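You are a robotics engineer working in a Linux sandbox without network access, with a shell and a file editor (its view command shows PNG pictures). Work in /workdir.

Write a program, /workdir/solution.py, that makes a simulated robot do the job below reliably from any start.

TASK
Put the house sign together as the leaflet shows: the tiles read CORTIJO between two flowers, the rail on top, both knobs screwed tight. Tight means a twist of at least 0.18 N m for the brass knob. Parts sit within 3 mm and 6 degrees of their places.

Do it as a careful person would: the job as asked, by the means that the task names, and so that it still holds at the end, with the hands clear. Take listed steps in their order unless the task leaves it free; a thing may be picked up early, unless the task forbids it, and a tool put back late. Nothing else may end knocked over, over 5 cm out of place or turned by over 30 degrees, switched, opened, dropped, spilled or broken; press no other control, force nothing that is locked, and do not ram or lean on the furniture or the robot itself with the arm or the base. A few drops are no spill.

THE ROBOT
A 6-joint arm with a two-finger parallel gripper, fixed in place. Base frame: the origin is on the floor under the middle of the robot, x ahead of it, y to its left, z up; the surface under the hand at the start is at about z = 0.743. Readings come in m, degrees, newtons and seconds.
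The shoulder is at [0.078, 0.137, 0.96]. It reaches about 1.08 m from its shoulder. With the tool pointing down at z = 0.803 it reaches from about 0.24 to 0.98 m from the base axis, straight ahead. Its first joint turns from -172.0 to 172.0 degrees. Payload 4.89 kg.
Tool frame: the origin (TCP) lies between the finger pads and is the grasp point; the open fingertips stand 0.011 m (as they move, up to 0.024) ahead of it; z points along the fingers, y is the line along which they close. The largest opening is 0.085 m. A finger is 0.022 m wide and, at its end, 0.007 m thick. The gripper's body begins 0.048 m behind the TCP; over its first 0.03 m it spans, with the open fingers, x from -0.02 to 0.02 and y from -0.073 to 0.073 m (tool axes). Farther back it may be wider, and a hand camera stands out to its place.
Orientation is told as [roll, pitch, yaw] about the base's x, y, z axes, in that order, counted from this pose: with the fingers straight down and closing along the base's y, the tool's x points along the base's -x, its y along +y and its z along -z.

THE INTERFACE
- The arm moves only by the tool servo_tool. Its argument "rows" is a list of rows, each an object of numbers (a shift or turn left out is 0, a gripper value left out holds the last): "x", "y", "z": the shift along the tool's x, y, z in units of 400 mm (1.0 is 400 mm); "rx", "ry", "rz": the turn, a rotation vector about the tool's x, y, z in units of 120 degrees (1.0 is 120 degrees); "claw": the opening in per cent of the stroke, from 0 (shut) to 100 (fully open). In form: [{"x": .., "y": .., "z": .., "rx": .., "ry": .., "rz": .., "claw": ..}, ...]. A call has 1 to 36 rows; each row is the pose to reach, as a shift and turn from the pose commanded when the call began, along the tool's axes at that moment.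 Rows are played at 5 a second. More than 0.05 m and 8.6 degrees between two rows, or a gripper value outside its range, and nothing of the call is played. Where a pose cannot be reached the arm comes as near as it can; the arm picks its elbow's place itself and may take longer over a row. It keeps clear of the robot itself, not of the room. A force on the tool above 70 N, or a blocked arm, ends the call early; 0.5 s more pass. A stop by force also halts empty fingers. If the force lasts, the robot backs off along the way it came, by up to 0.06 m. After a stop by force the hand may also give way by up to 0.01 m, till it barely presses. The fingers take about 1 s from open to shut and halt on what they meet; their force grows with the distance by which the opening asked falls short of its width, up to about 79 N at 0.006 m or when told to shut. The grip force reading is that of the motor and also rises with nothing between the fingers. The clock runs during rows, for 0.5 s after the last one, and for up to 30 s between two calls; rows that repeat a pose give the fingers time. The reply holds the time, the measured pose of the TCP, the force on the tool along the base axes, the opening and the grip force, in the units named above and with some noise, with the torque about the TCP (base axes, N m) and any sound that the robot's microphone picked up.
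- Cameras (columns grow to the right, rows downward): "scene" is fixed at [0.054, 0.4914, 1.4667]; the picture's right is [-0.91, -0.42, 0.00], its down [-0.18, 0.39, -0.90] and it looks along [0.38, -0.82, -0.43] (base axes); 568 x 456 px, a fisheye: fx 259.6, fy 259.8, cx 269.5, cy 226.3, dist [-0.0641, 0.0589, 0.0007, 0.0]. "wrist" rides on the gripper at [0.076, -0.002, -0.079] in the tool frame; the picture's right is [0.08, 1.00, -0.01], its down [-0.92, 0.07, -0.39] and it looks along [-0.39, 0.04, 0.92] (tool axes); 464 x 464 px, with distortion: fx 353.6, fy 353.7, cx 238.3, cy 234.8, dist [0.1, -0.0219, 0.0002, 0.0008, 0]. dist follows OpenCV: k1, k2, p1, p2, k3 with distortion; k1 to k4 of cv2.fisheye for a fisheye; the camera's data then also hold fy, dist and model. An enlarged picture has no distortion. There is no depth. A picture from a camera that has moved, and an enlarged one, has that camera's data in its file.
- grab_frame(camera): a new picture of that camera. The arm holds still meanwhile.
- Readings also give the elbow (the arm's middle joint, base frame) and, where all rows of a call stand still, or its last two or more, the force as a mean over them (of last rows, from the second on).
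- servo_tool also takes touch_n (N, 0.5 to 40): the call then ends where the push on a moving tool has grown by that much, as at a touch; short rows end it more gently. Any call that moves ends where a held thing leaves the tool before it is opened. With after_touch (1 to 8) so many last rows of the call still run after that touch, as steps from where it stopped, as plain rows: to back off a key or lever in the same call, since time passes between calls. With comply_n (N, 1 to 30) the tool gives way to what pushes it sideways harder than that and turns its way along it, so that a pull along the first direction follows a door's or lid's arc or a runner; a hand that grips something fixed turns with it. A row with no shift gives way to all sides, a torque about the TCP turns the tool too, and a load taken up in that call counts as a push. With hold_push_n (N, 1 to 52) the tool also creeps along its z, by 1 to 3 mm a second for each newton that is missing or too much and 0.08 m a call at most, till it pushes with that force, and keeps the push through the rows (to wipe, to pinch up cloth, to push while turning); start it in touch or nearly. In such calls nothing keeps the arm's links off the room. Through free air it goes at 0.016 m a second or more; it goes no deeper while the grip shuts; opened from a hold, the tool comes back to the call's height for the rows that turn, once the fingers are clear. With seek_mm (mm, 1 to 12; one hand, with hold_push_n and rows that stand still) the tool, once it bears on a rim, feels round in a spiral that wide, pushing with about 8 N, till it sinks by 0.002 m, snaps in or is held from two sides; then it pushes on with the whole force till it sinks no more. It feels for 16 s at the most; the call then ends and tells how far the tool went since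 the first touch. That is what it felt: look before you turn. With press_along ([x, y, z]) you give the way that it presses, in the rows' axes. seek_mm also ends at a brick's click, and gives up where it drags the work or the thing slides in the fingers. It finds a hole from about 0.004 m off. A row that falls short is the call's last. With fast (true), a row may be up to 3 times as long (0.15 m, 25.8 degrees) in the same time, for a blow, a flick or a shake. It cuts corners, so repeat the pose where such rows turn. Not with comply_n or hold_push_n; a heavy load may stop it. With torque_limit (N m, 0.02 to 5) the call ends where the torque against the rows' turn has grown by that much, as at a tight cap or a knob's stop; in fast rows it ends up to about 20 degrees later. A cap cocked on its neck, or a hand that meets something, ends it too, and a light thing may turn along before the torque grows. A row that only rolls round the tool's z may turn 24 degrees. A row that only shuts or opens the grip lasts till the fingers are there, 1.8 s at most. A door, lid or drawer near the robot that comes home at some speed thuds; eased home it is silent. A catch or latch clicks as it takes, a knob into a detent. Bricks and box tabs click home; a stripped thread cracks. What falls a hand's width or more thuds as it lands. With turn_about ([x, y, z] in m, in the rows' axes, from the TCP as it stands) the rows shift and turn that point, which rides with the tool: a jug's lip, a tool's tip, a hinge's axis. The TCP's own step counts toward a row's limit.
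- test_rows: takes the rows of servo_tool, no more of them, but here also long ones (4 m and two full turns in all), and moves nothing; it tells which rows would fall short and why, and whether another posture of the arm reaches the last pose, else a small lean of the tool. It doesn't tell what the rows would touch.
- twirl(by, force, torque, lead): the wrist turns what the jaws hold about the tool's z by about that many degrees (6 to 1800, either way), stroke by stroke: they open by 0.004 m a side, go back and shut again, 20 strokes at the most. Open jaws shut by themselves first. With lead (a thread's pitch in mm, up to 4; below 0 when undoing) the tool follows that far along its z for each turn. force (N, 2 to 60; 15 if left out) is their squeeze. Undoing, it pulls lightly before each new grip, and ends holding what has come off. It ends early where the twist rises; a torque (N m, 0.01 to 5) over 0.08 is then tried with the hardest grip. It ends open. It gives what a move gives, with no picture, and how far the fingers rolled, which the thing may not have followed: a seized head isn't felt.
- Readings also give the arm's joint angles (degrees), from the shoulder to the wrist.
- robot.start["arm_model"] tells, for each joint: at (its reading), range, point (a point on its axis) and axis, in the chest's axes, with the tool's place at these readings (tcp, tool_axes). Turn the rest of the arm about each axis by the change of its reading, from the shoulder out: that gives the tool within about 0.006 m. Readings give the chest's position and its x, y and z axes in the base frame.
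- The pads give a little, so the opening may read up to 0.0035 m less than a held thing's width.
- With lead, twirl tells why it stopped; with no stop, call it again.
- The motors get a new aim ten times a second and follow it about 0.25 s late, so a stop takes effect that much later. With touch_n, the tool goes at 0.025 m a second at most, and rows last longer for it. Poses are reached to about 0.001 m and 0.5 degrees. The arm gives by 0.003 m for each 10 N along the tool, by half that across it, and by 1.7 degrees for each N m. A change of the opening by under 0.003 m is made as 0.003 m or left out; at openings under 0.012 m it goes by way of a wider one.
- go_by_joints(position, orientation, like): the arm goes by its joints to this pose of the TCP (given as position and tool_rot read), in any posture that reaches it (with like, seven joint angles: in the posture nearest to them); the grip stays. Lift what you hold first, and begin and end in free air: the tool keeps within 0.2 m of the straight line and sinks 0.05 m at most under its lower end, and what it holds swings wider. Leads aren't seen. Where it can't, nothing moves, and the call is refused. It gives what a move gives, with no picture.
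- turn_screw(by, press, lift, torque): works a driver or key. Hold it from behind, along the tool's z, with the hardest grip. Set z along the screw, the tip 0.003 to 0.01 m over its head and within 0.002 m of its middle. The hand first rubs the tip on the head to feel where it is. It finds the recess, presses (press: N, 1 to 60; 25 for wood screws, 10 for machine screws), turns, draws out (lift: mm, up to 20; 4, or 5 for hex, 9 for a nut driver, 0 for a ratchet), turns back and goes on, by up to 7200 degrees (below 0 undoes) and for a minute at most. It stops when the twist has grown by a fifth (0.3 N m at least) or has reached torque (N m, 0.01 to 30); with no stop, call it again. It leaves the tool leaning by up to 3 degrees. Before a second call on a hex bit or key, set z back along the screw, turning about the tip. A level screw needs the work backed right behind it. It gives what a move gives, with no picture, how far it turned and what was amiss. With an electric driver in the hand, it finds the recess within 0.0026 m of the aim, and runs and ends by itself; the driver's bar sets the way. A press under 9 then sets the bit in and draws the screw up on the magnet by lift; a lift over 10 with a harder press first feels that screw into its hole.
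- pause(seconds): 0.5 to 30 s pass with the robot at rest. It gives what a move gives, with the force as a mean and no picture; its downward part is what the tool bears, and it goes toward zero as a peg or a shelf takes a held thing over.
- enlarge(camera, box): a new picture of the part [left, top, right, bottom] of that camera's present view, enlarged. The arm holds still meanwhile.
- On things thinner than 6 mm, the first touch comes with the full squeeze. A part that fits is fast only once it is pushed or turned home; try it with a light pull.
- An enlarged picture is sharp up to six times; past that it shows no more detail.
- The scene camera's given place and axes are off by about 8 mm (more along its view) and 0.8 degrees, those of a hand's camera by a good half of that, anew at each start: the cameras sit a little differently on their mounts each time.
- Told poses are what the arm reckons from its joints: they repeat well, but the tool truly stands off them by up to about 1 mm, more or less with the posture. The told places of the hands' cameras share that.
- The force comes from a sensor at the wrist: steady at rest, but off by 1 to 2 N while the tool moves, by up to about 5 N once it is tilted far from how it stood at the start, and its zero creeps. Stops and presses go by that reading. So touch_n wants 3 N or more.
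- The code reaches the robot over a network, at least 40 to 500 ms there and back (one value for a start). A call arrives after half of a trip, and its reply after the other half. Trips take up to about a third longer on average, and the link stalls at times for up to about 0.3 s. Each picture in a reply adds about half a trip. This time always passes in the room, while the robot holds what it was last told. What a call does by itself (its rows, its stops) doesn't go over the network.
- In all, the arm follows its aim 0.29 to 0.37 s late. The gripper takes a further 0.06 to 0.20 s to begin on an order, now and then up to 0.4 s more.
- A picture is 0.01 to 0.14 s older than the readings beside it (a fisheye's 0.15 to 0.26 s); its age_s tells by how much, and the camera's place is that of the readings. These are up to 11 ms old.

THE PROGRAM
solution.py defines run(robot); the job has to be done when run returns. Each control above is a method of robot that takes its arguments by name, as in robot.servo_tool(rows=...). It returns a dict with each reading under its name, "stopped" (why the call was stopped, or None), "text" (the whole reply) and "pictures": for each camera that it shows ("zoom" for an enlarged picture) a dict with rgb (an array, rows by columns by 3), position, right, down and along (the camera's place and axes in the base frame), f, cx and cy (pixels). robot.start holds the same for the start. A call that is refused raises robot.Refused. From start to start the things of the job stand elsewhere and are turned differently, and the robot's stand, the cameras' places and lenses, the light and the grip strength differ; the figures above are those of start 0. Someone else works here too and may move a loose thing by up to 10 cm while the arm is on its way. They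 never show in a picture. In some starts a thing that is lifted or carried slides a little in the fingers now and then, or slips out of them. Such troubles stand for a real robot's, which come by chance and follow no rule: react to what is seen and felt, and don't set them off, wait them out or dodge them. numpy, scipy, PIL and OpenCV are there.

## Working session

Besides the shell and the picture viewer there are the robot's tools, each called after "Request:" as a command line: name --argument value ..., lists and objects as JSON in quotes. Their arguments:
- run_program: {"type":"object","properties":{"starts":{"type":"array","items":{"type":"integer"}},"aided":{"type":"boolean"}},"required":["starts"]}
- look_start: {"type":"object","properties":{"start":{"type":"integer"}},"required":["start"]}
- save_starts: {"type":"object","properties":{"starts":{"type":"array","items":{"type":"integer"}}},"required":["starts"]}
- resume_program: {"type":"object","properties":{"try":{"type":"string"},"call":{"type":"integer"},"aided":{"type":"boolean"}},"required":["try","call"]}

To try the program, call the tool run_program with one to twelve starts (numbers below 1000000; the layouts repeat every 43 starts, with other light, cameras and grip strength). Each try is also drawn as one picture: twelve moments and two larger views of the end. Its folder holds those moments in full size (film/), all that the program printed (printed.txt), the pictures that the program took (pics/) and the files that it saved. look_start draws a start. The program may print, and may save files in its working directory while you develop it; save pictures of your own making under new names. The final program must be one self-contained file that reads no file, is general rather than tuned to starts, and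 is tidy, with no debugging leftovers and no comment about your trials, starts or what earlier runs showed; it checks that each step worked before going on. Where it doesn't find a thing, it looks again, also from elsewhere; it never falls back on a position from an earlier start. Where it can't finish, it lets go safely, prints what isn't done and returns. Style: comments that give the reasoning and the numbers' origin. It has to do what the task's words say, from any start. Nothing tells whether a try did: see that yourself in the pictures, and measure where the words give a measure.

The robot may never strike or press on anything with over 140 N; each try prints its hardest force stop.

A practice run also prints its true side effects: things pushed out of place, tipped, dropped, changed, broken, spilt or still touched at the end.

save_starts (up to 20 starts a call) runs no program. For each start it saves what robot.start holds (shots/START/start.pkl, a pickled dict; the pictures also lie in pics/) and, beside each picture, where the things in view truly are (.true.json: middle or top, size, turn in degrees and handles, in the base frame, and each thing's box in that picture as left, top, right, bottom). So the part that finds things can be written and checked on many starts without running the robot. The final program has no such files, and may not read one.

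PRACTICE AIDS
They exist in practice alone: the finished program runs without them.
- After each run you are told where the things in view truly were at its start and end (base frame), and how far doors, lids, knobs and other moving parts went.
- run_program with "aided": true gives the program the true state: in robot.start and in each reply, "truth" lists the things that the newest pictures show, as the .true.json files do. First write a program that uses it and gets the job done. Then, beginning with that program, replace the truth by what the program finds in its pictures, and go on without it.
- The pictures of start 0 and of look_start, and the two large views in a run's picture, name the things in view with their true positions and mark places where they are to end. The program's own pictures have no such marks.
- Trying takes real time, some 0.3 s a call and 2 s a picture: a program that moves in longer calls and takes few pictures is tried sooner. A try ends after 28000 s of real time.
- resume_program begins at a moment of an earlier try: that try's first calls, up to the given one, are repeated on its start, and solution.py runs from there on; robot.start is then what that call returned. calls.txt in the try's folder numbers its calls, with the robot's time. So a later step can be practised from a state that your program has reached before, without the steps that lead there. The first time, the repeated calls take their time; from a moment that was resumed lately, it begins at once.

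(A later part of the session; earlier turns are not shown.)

```bash
cd /workdir && cat src/55_read.py src/60_bench.py src/70_grasp.py
```

```text
# ---------------------------------------------------------------- reading the tiles

FLOWER, BLANK = "flower", "blank"
SIGN = [FLOWER, *"CORTIJO", FLOWER]

# The glaze as brush strokes, traced from enlarged pictures: the width, then x and z along it (mm).
LEFT_BOW = (3.8, -4.5, 36, -6.7, 33, -7.3, 29.5, -6.7, 26, -4.5, 23)
RIGHT_BOW = (3.8, 4.5, 36, 6.7, 33, 7.3, 29.5, 6.7, 26, 4.5, 23)
STEM, FOOT_SERIF = (4.2, 0, 36.8, 0, 22.2), (1.1, -4.3, 20.9, 4.3, 20.9)
BRUSH_STROKES = {
    "C": [LEFT_BOW, (1.6, 7.3, 34, 7.3, 37.3, 2, 38.2, -4, 37), (1.6, 7.5, 25, 7.5, 21.8, 2, 20.7, -4, 22)],
    "O": [LEFT_BOW, RIGHT_BOW, (1.4, -4, 37.2, 0, 38.2, 4, 37.2), (1.4, -4, 21.8, 0, 20.7, 4, 21.8)],
    "R": [(4.2, -5, 36.8, -5, 22.2), (3.8, 3, 36.3, 4.7, 33.5, 2, 29, 6, 22.3), (1.2, -9, 38, 2, 38),
          (1.4, -4, 28.9, 2, 28.9), (1.1, -9, 20.9, -1, 20.9), (1.1, 5, 20.9, 9.3, 20.9)],
    "T": [STEM, FOOT_SERIF, (1.5, -8.2, 34.3, -8, 38, 8, 38, 8.2, 34.3)],
    "I": [STEM, FOOT_SERIF, (1.1, -4.2, 38.1, 4.2, 38.1)],
    "J": [(4.2, 1.7, 36.8, 1.7, 25, 0.3, 23), (1.6, 0, 21, -5, 21.3, -5.2, 24.2), (1.1, -2.5, 38.1, 5.6, 38.1)],
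    FLOWER: [(19.6, 0, 37.3, 0, 37.3), (2.6, 0, 28, 0, 10), (4.5, -9, 21.5, -3, 16, 3, 16, 9, 21.5)],
}
FACE = np.stack(np.meshgrid(np.arange(-12, 12.1, 0.5), -TILE_THICK / 2, np.arange(18, 48.1, 0.5)), -1)[0] * MM


def paint(brush_strokes):
    """The glaze at the points of FACE, and 1 mm to the sides and 2 mm up and down for a slight misfit."""
    canvas = np.ones((265, 345), np.float32)  # in tenths of a mm, rows along x
    for width, *path in brush_strokes:
        points = np.rint((np.reshape(path, (-1, 2)) - (-13.2, 15.8))[:, ::-1] * 10).astype(np.int32)
        cv2.polylines(canvas, [points], False, 0, int(10 * width))
    return blur(canvas, 7)[2::5, 2::5].copy()


GLAZES = {name: paint(brush_strokes) for name, brush_strokes in BRUSH_STROKES.items()}


def in_sight(eye, points, things):
    shown = np.ones(points.shape[:-1], bool)
    for thing in things:
        shown &= ~thing.hides(eye, points)
    return shown


def read_face(tile, views, neighbours):
    """What the best view shows on the tile's face: a name, BLANK, or None if it can't be told."""
    best, ratings, points = 500, {}, tile.out(FACE)  # fewer than 500 pixels blur the serifs away
    for view in views:
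        pixels = view.project(points)
        area = abs(np.linalg.det([pixels[-1, 0] - pixels[0, 0], pixels[0, -1] - pixels[0, 0]]))
        if area > best and tile.into(view.pose.p)[1] < 0:
            shown = (view.shows(pixels) & in_sight(view.pose.p, points, neighbours)).astype(np.uint8)
            if shown.mean() > 0.6 and area * shown.mean() ** 3 > best:
                best = area * shown.mean() ** 3
                green = blur(sample(view.rgb, pixels)[..., 1], 0.8)  # blue and red glaze both lack green
                ratings = {name: np.nan_to_num(cv2.matchTemplate(glaze, green, cv2.TM_CCOEFF_NORMED, mask=shown)).max()
                           for name, glaze in GLAZES.items()}
    if not ratings:
        return None
    second, first = sorted(ratings, key=ratings.get)[-2:]
    if ratings[first] > 0.8 and 1 - ratings[second] > 1.5 * (1 - ratings[first]):
        return first
    return BLANK if ratings[first] < 0.55 else None


def wall_evidence(frame, view):
    """Above 0 if the frame's tall wall is at its back, as supposed. Seen from 18 to 38 degrees to
    one side, the wall's top makes an edge, and its mirror image lies against plain iron."""
    eye = frame.into(view.pose.p) - WALL_TOP * MM * Z
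    along, across = np.meshgrid(np.arange(-130, 131, 4), np.linspace(-2.5, 2.5, 11), indexing="ij")
    pixels = np.array([view.project(frame.out(np.dstack([along, y + across, WALL_TOP + 0 * along]) * MM))
                       for y in (6.4, -6.4)])
    shown = view.shows(pixels).all((0, 2))
    if shown.sum() < 15 or not 18 < abs(heading(eye[:0:-1])) < 38:
        return 0.0
    back, front = np.log(sample(view.rgb, pixels[:, shown]).sum(-1).mean(1) + 30).std(1)
    return np.log((back + 0.01) / (front + 0.01))



# ---------------------------------------------------------------- getting about above the table

@lru_cache(maxsize=None)
def finger_points(opening_mm):
    """Points on the fingers' surfaces, closer together than a tile is thick."""
    points = []
    for solid in finger_boxes(opening_mm * MM):
        lines = [np.linspace(low, high, int((high - low) / (6.5 * MM)) + 2) for low, high in solid.T]
        lattice = np.stack(np.meshgrid(*lines), -1).reshape(-1, 3)
        points.append(lattice[((lattice == solid[0]) | (lattice == solid[1])).any(1)])
    return np.concatenate(points)


class Area:
    """A convex area, seen from above, that grows as places are added."""

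    def __init__(self):
        self.outline = np.zeros((0, 2))

    def add(self, points):
        points = np.concatenate([self.outline, np.reshape(points, (-1, 3))[:, :2]])
        self.outline = cv2.convexHull(points.astype(np.float32))[:, 0].astype(float)

    def beyond(self, points):
        """How far the points lie outside; below 0 inside."""
        outward = unit(np.roll(self.outline, -1, axis=0) - self.outline)[:, ::-1] * (1, -1)
        outward = np.concatenate([outward, unit(outward + np.roll(outward, 1, axis=0))])  # blunts the corners
        return (np.asarray(points)[..., :2] @ outward.T - (self.outline @ outward.T).max(0)).max(-1)


class Bench:
    """What is known of the table and the things on it, and how the hand gets about above them."""

    def __init__(self, arm, lens):
        self.arm, self.lens = arm, lens
        self.table = 0.743  # as told, to about 1 cm; the first survey measures it
        self.frame, self.loose, self.holders = None, [], []
        self.fitted = {}  # the parts in the frame, with their poses in its coordinates
        self.held = None  # the part in the hand, with its pose in the tool's coordinates
        self.top = Area()  # where parts have stood, so that there is table top
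        self.room = Area()  # that, and all between it and the robot

    def assembly(self, frame):
        return [frame] + [part.moved(frame.pose * part.pose) for part in self.fitted.values()]

    def things(self, but=None):
        everything = (self.assembly(self.frame) if self.frame else []) + self.loose + self.holders
        return [thing for thing in everything if thing is not but]

    def in_hand(self):
        return [self.held.moved(self.arm.pose * self.held.pose)] if self.held else []

    def note_place(self, thing):
        self.top.add(thing.corners())
        self.room.add(thing.corners())

    def bulk(self, tool):
        """Balls round the gripper's body, the camera and the wrist joints: their centres and radii."""
        forearm, first, _ = self.arm.posture(tool)
        palm = [(0, y * MM, -68 * MM) for y in (-45, -22, 0, 22, 45)]
        shank = [(0, 0, z * MM) for z in (-100, -140, -190)]
        joints = [self.arm.wrist(tool), forearm + self.arm.side * towards(first + 90), forearm]
        return (np.array([*tool.out(palm + shank), self.lens.at(tool).out(-12 * MM * Z), *joints]),
                np.repeat([20, 42, 30, 60], [5, 3, 1, 3]) * MM)

    def outermost(self, tool):
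        """Points that stick out below and to the sides: of the fingers, the camera and what is held."""
        fingers = corners(box(12, 50, (0, 24)))
        camera = self.lens.at(Pose()).out(corners(box(22, 22, (-30, 5))))
        return tool.out(np.concatenate([fingers, camera] + ([self.held.corners()] if self.held else [])))

    def has_room(self, tool):
        """Walls and the leaflet's easel may stand just outside the parts. The wrist, with the forearm
        beside it, keeps over them; the hand may stand out further the higher it is, as the easel leans back."""
        centres, radii = self.bulk(tool)
        hand = self.room.beyond(centres) + radii - 0.45 * (centres[:, 2] - self.table)
        return self.room.beyond(self.arm.wrist(tool)) < 0.04 and hand[:-3].max() < 0.05

    def crowding(self, tool, grasp, thing):
        """A cost for how near the hand comes to other things on its way down to the pose; inf if it can't get there."""
        if not self.arm.reaches(tool, tool.shifted(grasp.lift * Z)) or not self.has_room(tool):
            return np.inf
        fingers = tool.out(np.concatenate([finger_points(round(gap / MM)) for gap in (grasp.width, grasp.opening)]))
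        points, radii = joined(self.bulk(tool), (fingers, np.zeros(len(fingers))))
        if (points[:, 2] - radii).min() < self.table + 1 * MM:
            return np.inf
        # Nothing here overhangs but the frame's rings, so the end of the way and one place above it will do.
        points, radii = joined((points, radii), (points + 25 * MM * Z, radii))
        cost = 0.0
        for other in self.things(but=thing):
            near = slice(None) if other.distance(tool.p) < 0.09 else radii > 0
            gap = (other.distance(points[near]) - radii[near]).min()
            if gap < 0.5 * MM:
                return np.inf
            cost += 6 * np.exp(-gap / (2 * MM)) + np.exp(-gap / (15 * MM))
        return cost

    def free_height(self):
        """3 cm above everything known, and above a frame not yet found."""
        return 0.03 + max([self.table + 0.095] + [thing.corners()[:, 2].max() for thing in self.things()])

    def raised(self, tool):
        return self.arm.drawn_in(tool.shifted(max(0, self.free_height() - self.outermost(tool)[:, 2].min()) * Z))

    def go(self, *stations, **options):
        if not self.arm.move(*stations, **options):
            raise Trouble(f"a move ended early: {self.arm.reply['stopped'] or 'out of reach'}")

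    def travel(self, goal, opening=None):
        """Up, across above everything, and down. For a wide turn the hand first comes in, away from the easel."""
        stations = [self.raised(self.arm.pose), self.raised(goal)]
        if abs(self.arm.posture(goal)[2] - self.arm.roll) > 20:
            sweep = max(norm((self.outermost(pose) - self.arm.wrist(pose))[:, :2]).max() for pose in stations)
            stations[1:1] = [self.arm.drawn_in(pose, 0.87 - sweep) for pose in stations]
        stations.append(goal)
        stations = [b for a, b in zip([self.arm.pose] + stations, stations)
                    if b is goal or norm(b.p - a.p) > 3 * MM or a.angle_to(b) > 1]
        self.go(*stations, step=0.03 if self.held else FREE_STEP, opening=opening, rest=1)

    def free_spots(self, thing):
        """Places on the table with much room round them, at an easy distance, the best first."""
        places = Grid(self.top.outline.mean(0), 0.5, 0.02).places(self.table).reshape(-1, 3)
        places = places[self.top.beyond(places) < 0]
        room = np.min([other.distance(places) for other in self.things(but=thing)], axis=0)
        rating = np.minimum(room, 0.1) - 0.15 * abs(self.arm.radius(places) - 0.62) - 0.1 * self.room.beyond(places)
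        spots = []
        for i in np.argsort(-rating):
            if room[i] > 0.055 and len(spots) < 6 and all(norm(places[i] - spot) > 0.05 for spot in spots):
                spots.append(places[i])
        return spots


# ---------------------------------------------------------------- ways to take hold

class Grasp:
    """The fingers close level, across the heading yaw, on a point of the thing, with their tips
    depth beyond it. tilt raises them towards that heading. lean tips the hand sideways for more reach;
    the thing follows that as the fingers shut. All lengths are given in mm."""

    def __init__(self, thing, point, yaw, width, gap, depth, lift, tilt=0, lean=0, cost=0.0):
        self.width = width * MM * thing.scale
        self.opening, self.lift = self.width + 2 * gap * MM, lift * MM
        self.cost = cost + abs(tilt) / 8 + (lean / 3) ** 2
        point, axes = thing.out(np.array(point) * MM), pointing(yaw, tilt)
        square = Pose(point - (tip_reach(self.width) - depth * MM) * axes[:, 2], axes)
        tool = square.turned(lean * towards(yaw), point)
        tips = tool.out(corners(box(11.5, self.opening / 2 / MM + 8, (0, tip_reach(self.width) / MM))))
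        rise = max(0, thing.corners()[:, 2].min() + 2.5 * MM - tips[:, 2].min()) * Z  # keeps them off the table
        self.tool = thing.pose.inverse() * tool.shifted(rise)  # the tool in the thing's coordinates
        self.hold = square.shifted(rise).inverse() * thing.pose  # the held thing in the tool's


def tile_grasps(tile):
    """By the faces, near the top. Between close neighbours the fingers open less, go in only with
    their thin ends, or keep to one side."""
    return [Grasp(tile, (x, 0, TILE_HEIGHT - depth), tile.pose.yaw + side, TILE_THICK, gap, depth, 70, tilt, lean,
                  abs(x) / 4 + (7 - gap) / 4 + (9 - depth) / 3)
            for side, x, (gap, depth), tilt, lean in product(
                (0, 180), (0, -4, 4, -9, 9), ((7, 9), (3.5, 9), (3.5, 5)), range(-32, 33, 8), (0, -4, 4, -8, 8))]


def rail_grasps(rail):
    """Across the middle, where it balances."""
    return [Grasp(rail, (x, 0, 0), rail.pose.yaw + side, RAIL_WIDTH, 8, 6, 30, tilt, lean, (x / 12) ** 2)
            for side, x, tilt, lean in product((0, 180), range(-45, 46, 15), range(-48, 49, 6), (0, -4, 4, -8, 8))]


def frame_grasps(frame):
    """Across both walls of its channel."""
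    return [Grasp(frame, (0, 0, 18), frame.pose.yaw + side, 14.5, 9, 8, 22, tilt)
            for side, tilt in product((0, 180), range(-30, 31, 6))]


def knob_grasps(knob, tilts=(0,)):
    """By the band, from any side. The knob is round, so in the hand it is the same from all of them."""
    grasps = []
    for yaw, gap, tilt in product(range(0, 360, 15), (9, 4), tilts):
        grasps.append(Grasp(knob, (0, 0, 11.5), knob.pose.yaw + yaw, 24.8, gap, 8.5, 45, tilt, cost=(9 - gap) / 4))
        grasps[-1].hold = grasps[-1].hold * upright((0, 0, 0), yaw)
    return grasps


def lying_grasps(thing, tilts):
    """For a thing on its side, with the hand leaning over its top end by these angles."""
    yaw = heading(-thing.pose.R[:, 2])
    return [Grasp(thing, (0, 0, 15.5), yaw + side, 24.8, gap, 5.5, 45, -tilt if side else tilt, cost=(9 - gap) / 4)
            for side, gap, tilt in product((0, 180), (9, 4), tilts)]


GRASPS = {TILE: tile_grasps, RAIL: rail_grasps, KNOB: knob_grasps}


def plans(bench, thing, grasps, goals):
    """Grasps that work both where the thing is and at one of the goals: cost, grasp, the goal's number."""
    for grasp in sorted(grasps, key=lambda grasp: grasp.cost):
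        cost = grasp.cost + bench.crowding(thing.pose * grasp.tool, grasp, thing)
        if cost < np.inf:
            rolls = [bench.arm.posture(thing.pose * grasp.tool)[2]]
            tools = [goal * grasp.hold.inverse() for goal in goals]
            costs = [bench.crowding(tool, grasp, thing) + abs(bench.arm.posture(tool)[2] - rolls[0]) / 300
                     + 0.5 * number / len(tools) for number, tool in enumerate(tools)]
            if min(costs, default=np.inf) < np.inf:
                yield cost + min(costs), grasp, int(np.argmin(costs))


def best_plan(bench, thing, grasps, goals):
    return min(islice(plans(bench, thing, grasps, goals), 24), key=lambda plan: plan[0], default=None)


def stud_overreach(arm, frame):
    """The fingers must point straight down over both studs, from 2 cm above a knob's first place there."""
    tools = [Pose(frame.out(np.array([end * STUD, 0, STUD_TOP + 45]) * MM), DOWN) for end in (-1, 1)]
    return max(map(arm.overreach, tools))


def nearer_places(bench):
    """Poses for the frame with both studs in reach and room left to grip the other parts, the nearest first."""
    frame = bench.frame
    rim = strokes(box_lines(box(192.5, 35, (0, 6)), foot=False), 8 * MM)[0]
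    moves = sorted(product(range(-210, 211, 15), range(-120, 121, 8), range(-24, 25, 2)),
                   key=lambda move: norm(np.array(move) * (1, 1, 2)))
    for x, y, yaw in moves:
        moved = frame.moved(frame.pose * upright((x * MM, y * MM, 0), yaw))
        studs = moved.out(np.outer((-1, 1), STUD * MM * X))
        if (bench.arm.radius(studs).max() < 0.93 and bench.room.beyond(moved.out(rim)).max() < 0.015
                and stud_overreach(bench.arm, moved) < -6 * MM
                and all(moved.distance(other.middle) > 0.038 and other.distance(moved.out(rim)).min() > 0.01
                        for other in bench.things(but=frame))):
            yield moved.pose
```

```bash
cd /workdir && cat src/80_scout.py src/85_hand.py
```

```text
# ---------------------------------------------------------------- looking

KIT = Counter([*SIGN, "frame", "rail", "knob", "knob"])

# Views that show each place within half a metre of the frame from at least three sides: the TCP's distance
# from the base, its bearing from the frame's, its height, the hand's yaw from that bearing, and its pitch.
SURVEY = [(0.62, -25, 0.35, 120, -15), (0.74, -20, 0.35, 80, -15), (0.82, 5, 0.32, 80, 5), (0.62, 5, 0.35, 80, 5),
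          (0.74, 10, 0.35, 40, 5), (0.5, -20, 0.35, 40, 5), (0.5, -20, 0.35, 0, 5), (0.56, 0, 0.35, -80, 5),
          (0.56, 30, 0.35, -40, 5), (0.74, 30, 0.35, -40, 5), (0.74, 30, 0.35, -80, 5), (0.74, 5, 0.35, -80, 5),
          (0.74, -10, 0.35, -120, 5), (0.74, 25, 0.35, -165, -5)]


def slanting(yaw, degrees):
    """A line of sight that leans from straight down towards the heading yaw."""
    return pointing(yaw, degrees)[:, 2]


def best_of(things):
    return max(things, key=lambda thing: thing.match)


def showing(views, point):
    return [view for view in views if view.shows(view.project([point]))[0]]


def overlaps(thing, other):
    return other.distance(np.vstack([thing.middle, 0.3 * thing.middle + 0.7 * thing.corners()[:8]])).min() < 0


class Scout:
    """Finds and checks the parts with the wrist camera, and keeps the bench's record of them."""

    def __init__(self, bench):
        self.bench, self.arm, self.lens = bench, bench.arm, bench.lens
        self.bearing = None  # of the frame, once the camera is calibrated
        self.last_frame = None
        self.hints = []  # where missing things were last

    def inspect(self, points, line=-Z, margin=15 * MM, nearest=0.17, screens=()):
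        """Looks at the points as nearly along the line as there is room for, past the screens."""
        points = np.reshape(points, (-1, 3))
        bench, camera = self.bench, self.lens.at(Pose()).R
        first, floor = self.arm.bearing(points.mean(0)) - 10, bench.free_height() + tip_reach(0)
        options = []
        for yaw, pitch, row in product(range(0, 360, 15), range(-30, 31, 10), (-0.4, -0.15, 0.1, 0.3, 0.5)):
            axes = pointing(yaw, pitch)
            astray = np.degrees(np.arccos(min(1, line @ axes @ camera @ unit(np.array([0, row, 1])))))
            cost = astray / 12 + (astray / 10) ** 2 + abs(pitch) / 20 + abs(wrap(first - yaw) - self.arm.roll) / 120
            options += [(cost + distance / 0.08 + 12 * abs(row + 0.15) * margin / distance, axes, distance, row)
                        for distance in nearest * 1.22 ** np.arange(6)]
        best, least = None, np.inf
        for cost, axes, distance, row in sorted(options, key=lambda option: option[0]):
            if cost > least:
                break
            tool = self.lens.aimed(points.mean(0), axes, distance, row)
            if floor < tool.p[2] < bench.table + 0.35 and self.arm.reaches(tool) and bench.has_room(tool):
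                cost += 12 * np.mean(~in_sight(self.lens.at(tool).p, points, screens))
                if cost < least:
                    best, least = tool, cost
        if best is None:
            raise Trouble("there is no place for the camera to look from")
        bench.travel(best, STROKE)
        return self.lens.look(points, margin)

    def sweep(self, tools):
        """Whole pictures from high up. Falling short of a pose does no harm, but meeting something does."""
        views = []
        for tool in tools:
            if not self.arm.move(self.arm.drawn_in(tool), opening=STROKE, rest=1) and self.arm.reply["stopped"]:
                raise Trouble(f"a move ended early: {self.arm.reply['stopped']}")
            views.append(self.lens.look())
        return views

    def survey(self, bearing):
        tools = [Pose(self.arm.around(radius, bearing + aside, self.bench.table + height),
                      pointing(bearing + aside + yaw, pitch)) for radius, aside, height, yaw, pitch in SURVEY]
        self.bench.room.add([self.arm.base, *map(self.arm.wrist, tools)])
        return self.sweep(tools)

    def spot_frame(self):
        """The frame's bearing. The hand first turns on the spot, where it is known to have room."""
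        arm, table = self.arm, self.bench.table
        bearing, radius, views = arm.bearing(arm.wrist(arm.pose)), arm.radius(arm.wrist(arm.pose)), []
        for sure in (0.68, 0.6, 0.4):  # the frame rates over 0.7, shadows and the like up to 0.65
            wrist = arm.around(radius, bearing, table + 0.585)
            turns = [pointing(bearing + yaw, 12) for yaw in range(-100, 101, 50)]
            views += self.sweep([Pose(wrist + arm.hand * axes[:, 2], axes) for axes in turns])
            for score, pose in dark_bars(views, Grid(wrist, 1.0, 6 * MM), table + 6 * MM, 0.33, 0.06, 0.04):
                if score > sure and 0.4 < arm.radius(pose.p) < 1.15:
                    return arm.bearing(pose.p)
            bearing, radius = bearing + np.clip(25 - bearing, -20, 20), 0.55  # towards the scene camera's field
        raise Trouble("the frame is nowhere to be seen")

    def missing(self):
        return KIT - Counter(thing.name for thing in self.bench.things())

    def lose(self, thing):
        self.hints.append(thing.middle)
        if thing is self.bench.frame:
            self.bench.frame = None
        self.bench.loose = [other for other in self.bench.loose if other is not thing]

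    def take_stock(self):
        """Searches until the whole kit is accounted for: where the missing parts were last,
        then all over the table, then from nearer round its edges."""
        arm, bench, views = self.arm, self.bench, []
        if self.bearing is None:
            bearing = self.spot_frame()
            views = self.survey(bearing)
            bench.table = calibrate(self.lens, views, arm.around(0.72, bearing + 5, 0), bench.table)
            self.search(views, arm.around(0.76, bearing + 5, 0), 0.62)
            self.bearing = arm.bearing(bench.frame.pose.p) if bench.frame else None
        if self.bearing is None:
            raise Trouble("what looked like the frame is something else")
        hints, self.hints = self.hints[-2:], []
        edges = [arm.around(radius, self.bearing + aside, 0) for aside in (-18, 24) for radius in (0.85, 0.6)]
        for centre in hints + [None] * (not views) + edges:
            if self.missing() and centre is None:
                bench.travel(bench.raised(arm.pose))
                views += self.survey(self.bearing)
                self.search(views, arm.around(0.76, self.bearing + 5, 0), 0.62)
            elif self.missing():
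                centre = np.append(centre[:2], bench.table + 0.03)
                views += [self.inspect(centre, slanting(arm.bearing(centre) + yaw, 22), 0.2, 0.36)
                          for yaw in range(-140, 141, 70)]
                self.search(views, centre, 0.36)
        if self.missing():
            raise Trouble("not found: " + ", ".join(self.missing().elements()))

    def search(self, views, centre, half):
        if self.missing()["frame"]:
            self.find_frame(views, Grid(centre, half + 0.05, 4 * MM))
        if not self.bench.frame:
            return
        if self.missing()["rail"]:
            self.find_rail(views, Grid(centre, half + 0.1, 3 * MM))
        # The tiles are read last: by then it is known that there is room to look at them from behind.
        grid, count = Grid(centre, half, 1.25 * MM), sum(self.missing()[name] for name in set(SIGN))
        tiles = self.guess_tiles(views, grid) if count else []
        if self.missing()["knob"]:
            self.find_knobs(views, grid, tiles[:count])
        self.read_tiles(tiles, count, views)

    def enter(self, thing):
        self.bench.loose.append(thing)
        self.bench.note_place(thing)

    def vacant(self, thing):
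        """Whether the thing could stand there: not in another, and not far outside the known room."""
        return (self.bench.room.beyond(thing.middle) < 0.3
                and not any(overlaps(thing, other) for other in self.bench.things() if other.shape is not HOLDER))

    def measure(self, bar, freedom=ON_TABLE, others=()):
        """Fits the frame or the rail to close views of both its ends, from straight above, where heights don't matter."""
        height = POST_TOP if bar.shape is FRAME else 0
        ends = sorted(bar.out(np.array([(-STUD, 0, height), (STUD, 0, height)]) * MM),
                      key=lambda end: norm(end - self.arm.pose.p))
        return fit(bar, [self.inspect(end, margin=40 * MM) for end in ends], (5, 2.5, 1.2), freedom, others)

    def check_frame(self):
        frame = self.bench.frame
        if not self.measure(frame, others=self.bench.assembly(frame)).seen(0.1):  # iron on iron is faint
            self.lose(frame)
            raise Trouble("the frame isn't where it was")

    def find_frame(self, views, grid):
        bench, old = self.bench, self.last_frame
        scales, stretch = ([old.scale], 0) if old else ((0.92, 0.97, 1.03, 1.09), 0.04)
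        for _, pose in dark_bars(views, grid, bench.table + 6 * MM, 0.33, 0.06, 0.04):
            if old and abs(wrap(pose.yaw - old.pose.yaw)) > 90:
                pose = pose.turned(180 * Z)
            guesses = [Thing(FRAME, pose.at_height(bench.table), scale, "frame") for scale in scales]
            frame = best_of(fit(guess, views, (12, 6, 3, 1.5), (15, 15, 0, 0, 0, 5, stretch), bench.assembly(guess))
                            for guess in guesses)
            if frame.seen():
                bench.note_place(frame)
                self.measure(frame, (5, 5, 0, 0, 0, 2, stretch / 4), bench.assembly(frame))
                if not bench.fitted:
                    sides = [self.inspect(frame.out(WALL_TOP * MM * Z), slanting(frame.pose.yaw + side, 28), 0.06)
                             for side in (-90, 90)]
                    if sum(wall_evidence(frame, view) for view in views + 3 * sides) < 0:
                        frame.pose = frame.pose.turned(180 * Z)
                bench.frame = self.last_frame = frame
                return

    def find_rail(self, views, grid):
        bench, scale = self.bench, self.bench.frame.scale
        height = bench.table + RAIL_LIP * MM * scale
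        for _, pose in dark_bars(views, grid, height + RAIL_THICK * MM, 2 * RAIL_HALF * MM * scale, 0.016, 0.014):
            rail = fit(Thing(RAIL, pose.at_height(height), scale, "rail"), views, (12, 6, 3, 1.5), others=bench.things())
            if rail.seen() and self.vacant(rail) and self.measure(rail, others=bench.things()).seen():
                return self.enter(rail)

    def guess_tiles(self, views, grid):
        """Tiles are told by their tops. They count as found only once their faces have been read."""
        scale, foot = self.bench.frame.scale, self.bench.table + 5.5 * MM  # in a holder
        tops = rectangles(views, grid, foot + TILE_HEIGHT * MM * scale, TILE_WIDTH * MM * scale,
                          TILE_THICK * MM * scale, 20)
        guesses = [fit(Thing(TILE, pose.at_height(foot), scale), showing(views, pose.p), (4, 2, 1.2), AT_ANY_HEIGHT)
                   for _, pose in tops]
        return [tile for tile in guesses if tile.seen() and self.vacant(tile)]

    def read_tiles(self, guesses, count, views):
        bench, close, likely = self.bench, [], guesses[:count]
        for tile in 2 * likely + guesses[count:count + 2]:  # a second round profits from the views of the first
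            if self.missing().keys() & set(SIGN) and self.vacant(tile):
                self.read(tile, views, close, bench.things() + [other for other in likely if not overlaps(tile, other)])
                if self.missing()[tile.name]:
                    self.enter(tile)
                    bench.holders.append(Thing(HOLDER, tile.pose.at_height(bench.table), tile.scale))

    def read(self, tile, views, close, screens):
        """Names the tile and turns its pose the right way round. Close views serve its neighbours too."""
        if tile.into(self.arm.base)[1] > 0:
            tile.pose = tile.pose.turned(180 * Z)  # the side towards the robot is the easier to see
        for look in (False, False, True, True):
            if look and read_face(tile, close, screens) is None:
                close.append(self.inspect(tile.out(FACE[::12, ::15]), slanting(tile.pose.yaw + 90, 42), 0.1,
                                          screens=screens))
            fit(tile, showing(views + close, tile.middle), (2, 1.2), AT_ANY_HEIGHT, screens)
            tile.name = read_face(tile, close, screens)
            if tile.name in SIGN:
                return
            tile.pose = tile.pose.turned(180 * Z)

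    def find_knobs(self, views, grid, tiles):
        bench, scale = self.bench, self.bench.frame.scale
        rounds = circles(views, grid, bench.table + 14 * MM * scale, 13 * MM * scale, 16)
        guesses = (Thing(KNOB, pose.at_height(bench.table), scale, "knob") for _, pose in rounds
                   if all(tile.distance(pose.p) > 0.02 for tile in tiles))
        for guess in islice(filter(self.vacant, guesses), 5):
            if self.missing()["knob"]:
                self.examine_knob(guess)

    def examine_knob(self, guess):
        """Looks from two sides whether a knob stands or lies there, and enters it if so."""
        bench, centre = self.bench, guess.middle
        views = [self.inspect(centre, slanting(self.arm.bearing(centre) + yaw, 25), 40 * MM, screens=bench.things())
                 for yaw in (-45, 45)]
        ground = np.append(centre[:2], bench.table)
        on_side = Pose(np.array([-12, 0, 12.4]) * MM * guess.scale, turn(90 * Y))
        poses = [(upright(ground, 0), 0)] + [(upright(ground, yaw) * on_side, 20) for yaw in range(0, 360, 30)]
        knob = best_of(fit(guess.moved(pose), views, (8, 4, 2, 1.2), (10, 10, 0, 0, 0, spin, 0))
                       for pose, spin in poses)
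        if knob.seen() and self.vacant(knob):
            self.enter(knob)


# ---------------------------------------------------------------- picking and placing

class Hand:
    """Takes things, carries them and sets them down, looking and feeling at each stage."""

    def __init__(self, scout):
        self.scout, self.bench, self.arm, self.lens = scout, scout.bench, scout.arm, scout.lens
        self.grasp, self.origin = None, None  # of what it holds

    def pick(self, thing, grasp):
        arm, bench = self.arm, self.bench
        bench.travel(bench.raised(thing.pose * grasp.tool), grasp.opening + 0.02)
        # A last look, with the hand turned as it will grip. The middle of a long part tells only how far aside it is.
        long = thing.shape in (FRAME, RAIL)
        view = self.lens.look() if long else self.lens.look(thing.corners(), 15 * MM)
        spin = 0 if long or thing.shape is KNOB and thing.stands else 5
        fit(thing, [view], (4, 2, 1.2), (0 if long else 5, 5, 0, 0, 0, spin, 0), bench.things(),
            thing.pose.R if long else np.eye(3))
        if not thing.seen(0.1):
            self.scout.lose(thing)
            raise Trouble(f"the {thing.name} isn't where it was")
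        tool = thing.pose * grasp.tool
        bench.go(tool.shifted(grasp.lift * Z), step=0.02, opening=grasp.opening)
        arrived = arm.move(tool, step=5 * MM, touch_n=6)
        # The pads give by up to 3.5 mm.
        if not arrived or not -3.5 * MM < arm.grip(0) - grasp.width < 2.5 * MM:
            felt = f"the fingers shut to {arm.opening / MM:.1f} mm" if arrived else "the hand was stopped"
            arm.grip(grasp.opening)
            arm.move(tool.shifted(grasp.lift * Z), step=0.01)
            self.scout.lose(thing)
            raise Trouble(f"{felt} at the {thing.name}")
        # The hand may have stopped a fraction of a millimetre off; across the fingers the grip takes that up.
        hold = grasp.hold.shifted(arm.pose.into(tool.p) * (1, 0, 1))
        self.scout.lose(thing)
        bench.held, self.grasp, self.origin = thing.moved(hold), grasp, thing.pose
        tool = thing.pose * hold.inverse()
        bench.go(arm.pose.shifted(15 * MM * Z), step=5 * MM)
        bench.go(arm.pose.at_height(tool.p[2] + grasp.lift), step=0.015)

    def tool_for(self, goal):
        return goal * self.bench.held.pose.inverse()

    def carry(self, goal):
        """Brings the thing high over the goal and sees how it sits in the fingers now. Returns that view."""
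        arm, bench = self.arm, self.bench
        bench.travel(bench.raised(self.tool_for(goal)))
        if arm.opening < self.grasp.width - 3.5 * MM:
            raise Trouble(f"the {bench.held.name} has left the fingers")
        view = self.lens.look()
        along = 0 if bench.held.shape is RAIL else 8  # the rail's ends are out of sight
        held = bench.in_hand()[0]
        if along: self.lens.look(held.corners(), 0.012)  #DEV
        held.shape = WHOLE_TILE if held.shape is TILE else held.shape
        still = fit(held, [view], (1.5, 1), (0, 1, 0, 0, 0, 0 if along else 1, 0), axes=arm.pose.R)
        slid = fit(still.moved(still.pose), [view], (8, 4, 2, 1), (along, 0, 8, 0, 15, 0, 0), axes=still.pose.R)
        print('  hold', (still.pose.into(slid.pose.p) * 1000).round(1), turn_of(still.pose.R.T @ slid.pose.R).round(1), '%.2f %.2f' % (still.match, slid.match), (bench.in_hand()[0].pose.into(still.pose.p) * 1000).round(1), true_hold(bench))  #DEV
        bench.held.pose = arm.pose.inverse() * (slid if slid.match > still.match + 0.25 else still).pose
        return view

    def lower(self, goal, entry, touch):
        """Straight down from entry above the goal until it touches. Returns how far short of the goal that is."""
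        arm, tool = self.arm, self.tool_for(goal)
        self.bench.go(tool.shifted((entry + 5 * MM) * Z), step=0.015)
        self.bench.go(tool.shifted(entry * Z))  # a short last move is the most exact
        arm.move(arm.pose.at_height(tool.p[2] - 4 * MM), step=2 * MM, touch_n=touch)
        print('  lower', (goal.into((arm.pose * self.bench.held.pose).p) * 1000).round(1), arm.reply['stopped'])  #DEV
        return arm.pose.p[2] - tool.p[2]

    def insert(self, goal, entry, slack, touch, shifts):
        """Lowers the thing at each of the shifts (x and y in mm, yaw) in turn, until it gets within slack of the goal."""
        for x, y, yaw in shifts:
            if self.lower(goal * upright((x * MM, y * MM, 0), yaw), entry, touch) < slack:
                return
            self.bench.go(self.arm.pose.at_height(self.tool_for(goal).p[2] + entry), step=5 * MM)
        raise Trouble(f"the {self.bench.held.name} doesn't go down into its place")

    def release(self, goal):
        """Lets go and rises. Returns the thing, entered as standing at the goal."""
        arm, bench = self.arm, self.bench
        thing, bench.held = bench.held.moved(goal), None
        if thing.shape is FRAME:
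            bench.frame = thing
        else:
            bench.loose.append(thing)
        arm.grip(self.grasp.opening)
        bench.go(arm.drawn_in(arm.pose.shifted(max(self.grasp.lift, 0.03) * Z)), step=0.012)
        return thing

    def move_on_table(self, thing, grasps, goals):
        """Sets the thing down at one of the goals. Tells whether there was a way to."""
        plan = best_plan(self.bench, thing, grasps, goals)
        if plan:
            _, grasp, number = plan
            self.pick(thing, grasp)
            self.carry(goals[number])
            self.insert(goals[number], 0.02, 4 * MM, 4, [(0, 0, 0)])
            self.release(goals[number])
        return bool(plan)

    def fetch(self, name, goals):
        """Takes a part so that it can go to one of the goals, and returns which. A part that lies
        on its side is stood up first, and one that is awkward to get at is first moved to a free spot."""
        bench = self.bench
        for _ in range(4):
            things = sorted((thing for thing in bench.loose if thing.name == name),
                            key=lambda thing: (not thing.stands, norm(thing.pose.p - goals[0].p)))
            for thing in things:
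                plan = thing.stands and best_plan(bench, thing, GRASPS[thing.shape](thing), goals)
                if plan:
                    self.pick(thing, plan[1])
                    return plan[2]
            thing = things[0]
            spots = bench.free_spots(thing)
            standing = [upright(spot, yaw) for spot in spots for yaw in range(0, 360, 30)]
            if thing.stands:
                grasps = knob_grasps(thing, range(-24, 25, 8)) if thing.shape is KNOB else GRASPS[thing.shape](thing)
                moved = thing.shape is not RAIL and self.move_on_table(thing, grasps, standing)
            else:
                # With its top end towards the robot, the hand has the most room to lean over that end.
                lying = [thing.pose.turned((self.arm.bearing(spot) - heading(-thing.pose.R[:, 2])) * Z, thing.middle)
                         .shifted((spot - thing.middle) * (1, 1, 0)) for spot in spots]
                moved = (self.move_on_table(thing, lying_grasps(thing, (30,)), standing)
                         or self.move_on_table(thing, lying_grasps(thing, (0, -10, 10, -20, 20)), lying))
            if not moved:
                break
        raise Trouble(f"there is no way to take the {name} to its place")

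    def put_away(self):
        """After trouble: sets down what the hand still holds, or notes where it was lost."""
        arm, bench = self.arm, self.bench
        if not bench.held:
            return
        arm.feel()
        if arm.opening < self.grasp.width - 3.5 * MM and arm.opening < 4 * MM:
            self.scout.hints.append(bench.in_hand()[0].middle)
            bench.held = None
            return
        goals = [self.origin]
        if bench.held.shape in (TILE, KNOB) and bench.in_hand()[0].stands:
            goals[:0] = [upright(spot, bench.in_hand()[0].pose.yaw) for spot in bench.free_spots(None)[:3]]
        for goal in goals:
            if goal is self.origin or bench.crowding(self.tool_for(goal), self.grasp, None) < np.inf:
                self.carry(goal)
                if self.lower(goal, 0.08, 4) < 5 * MM or goal is self.origin:
                    self.release(goal)
                    return
```

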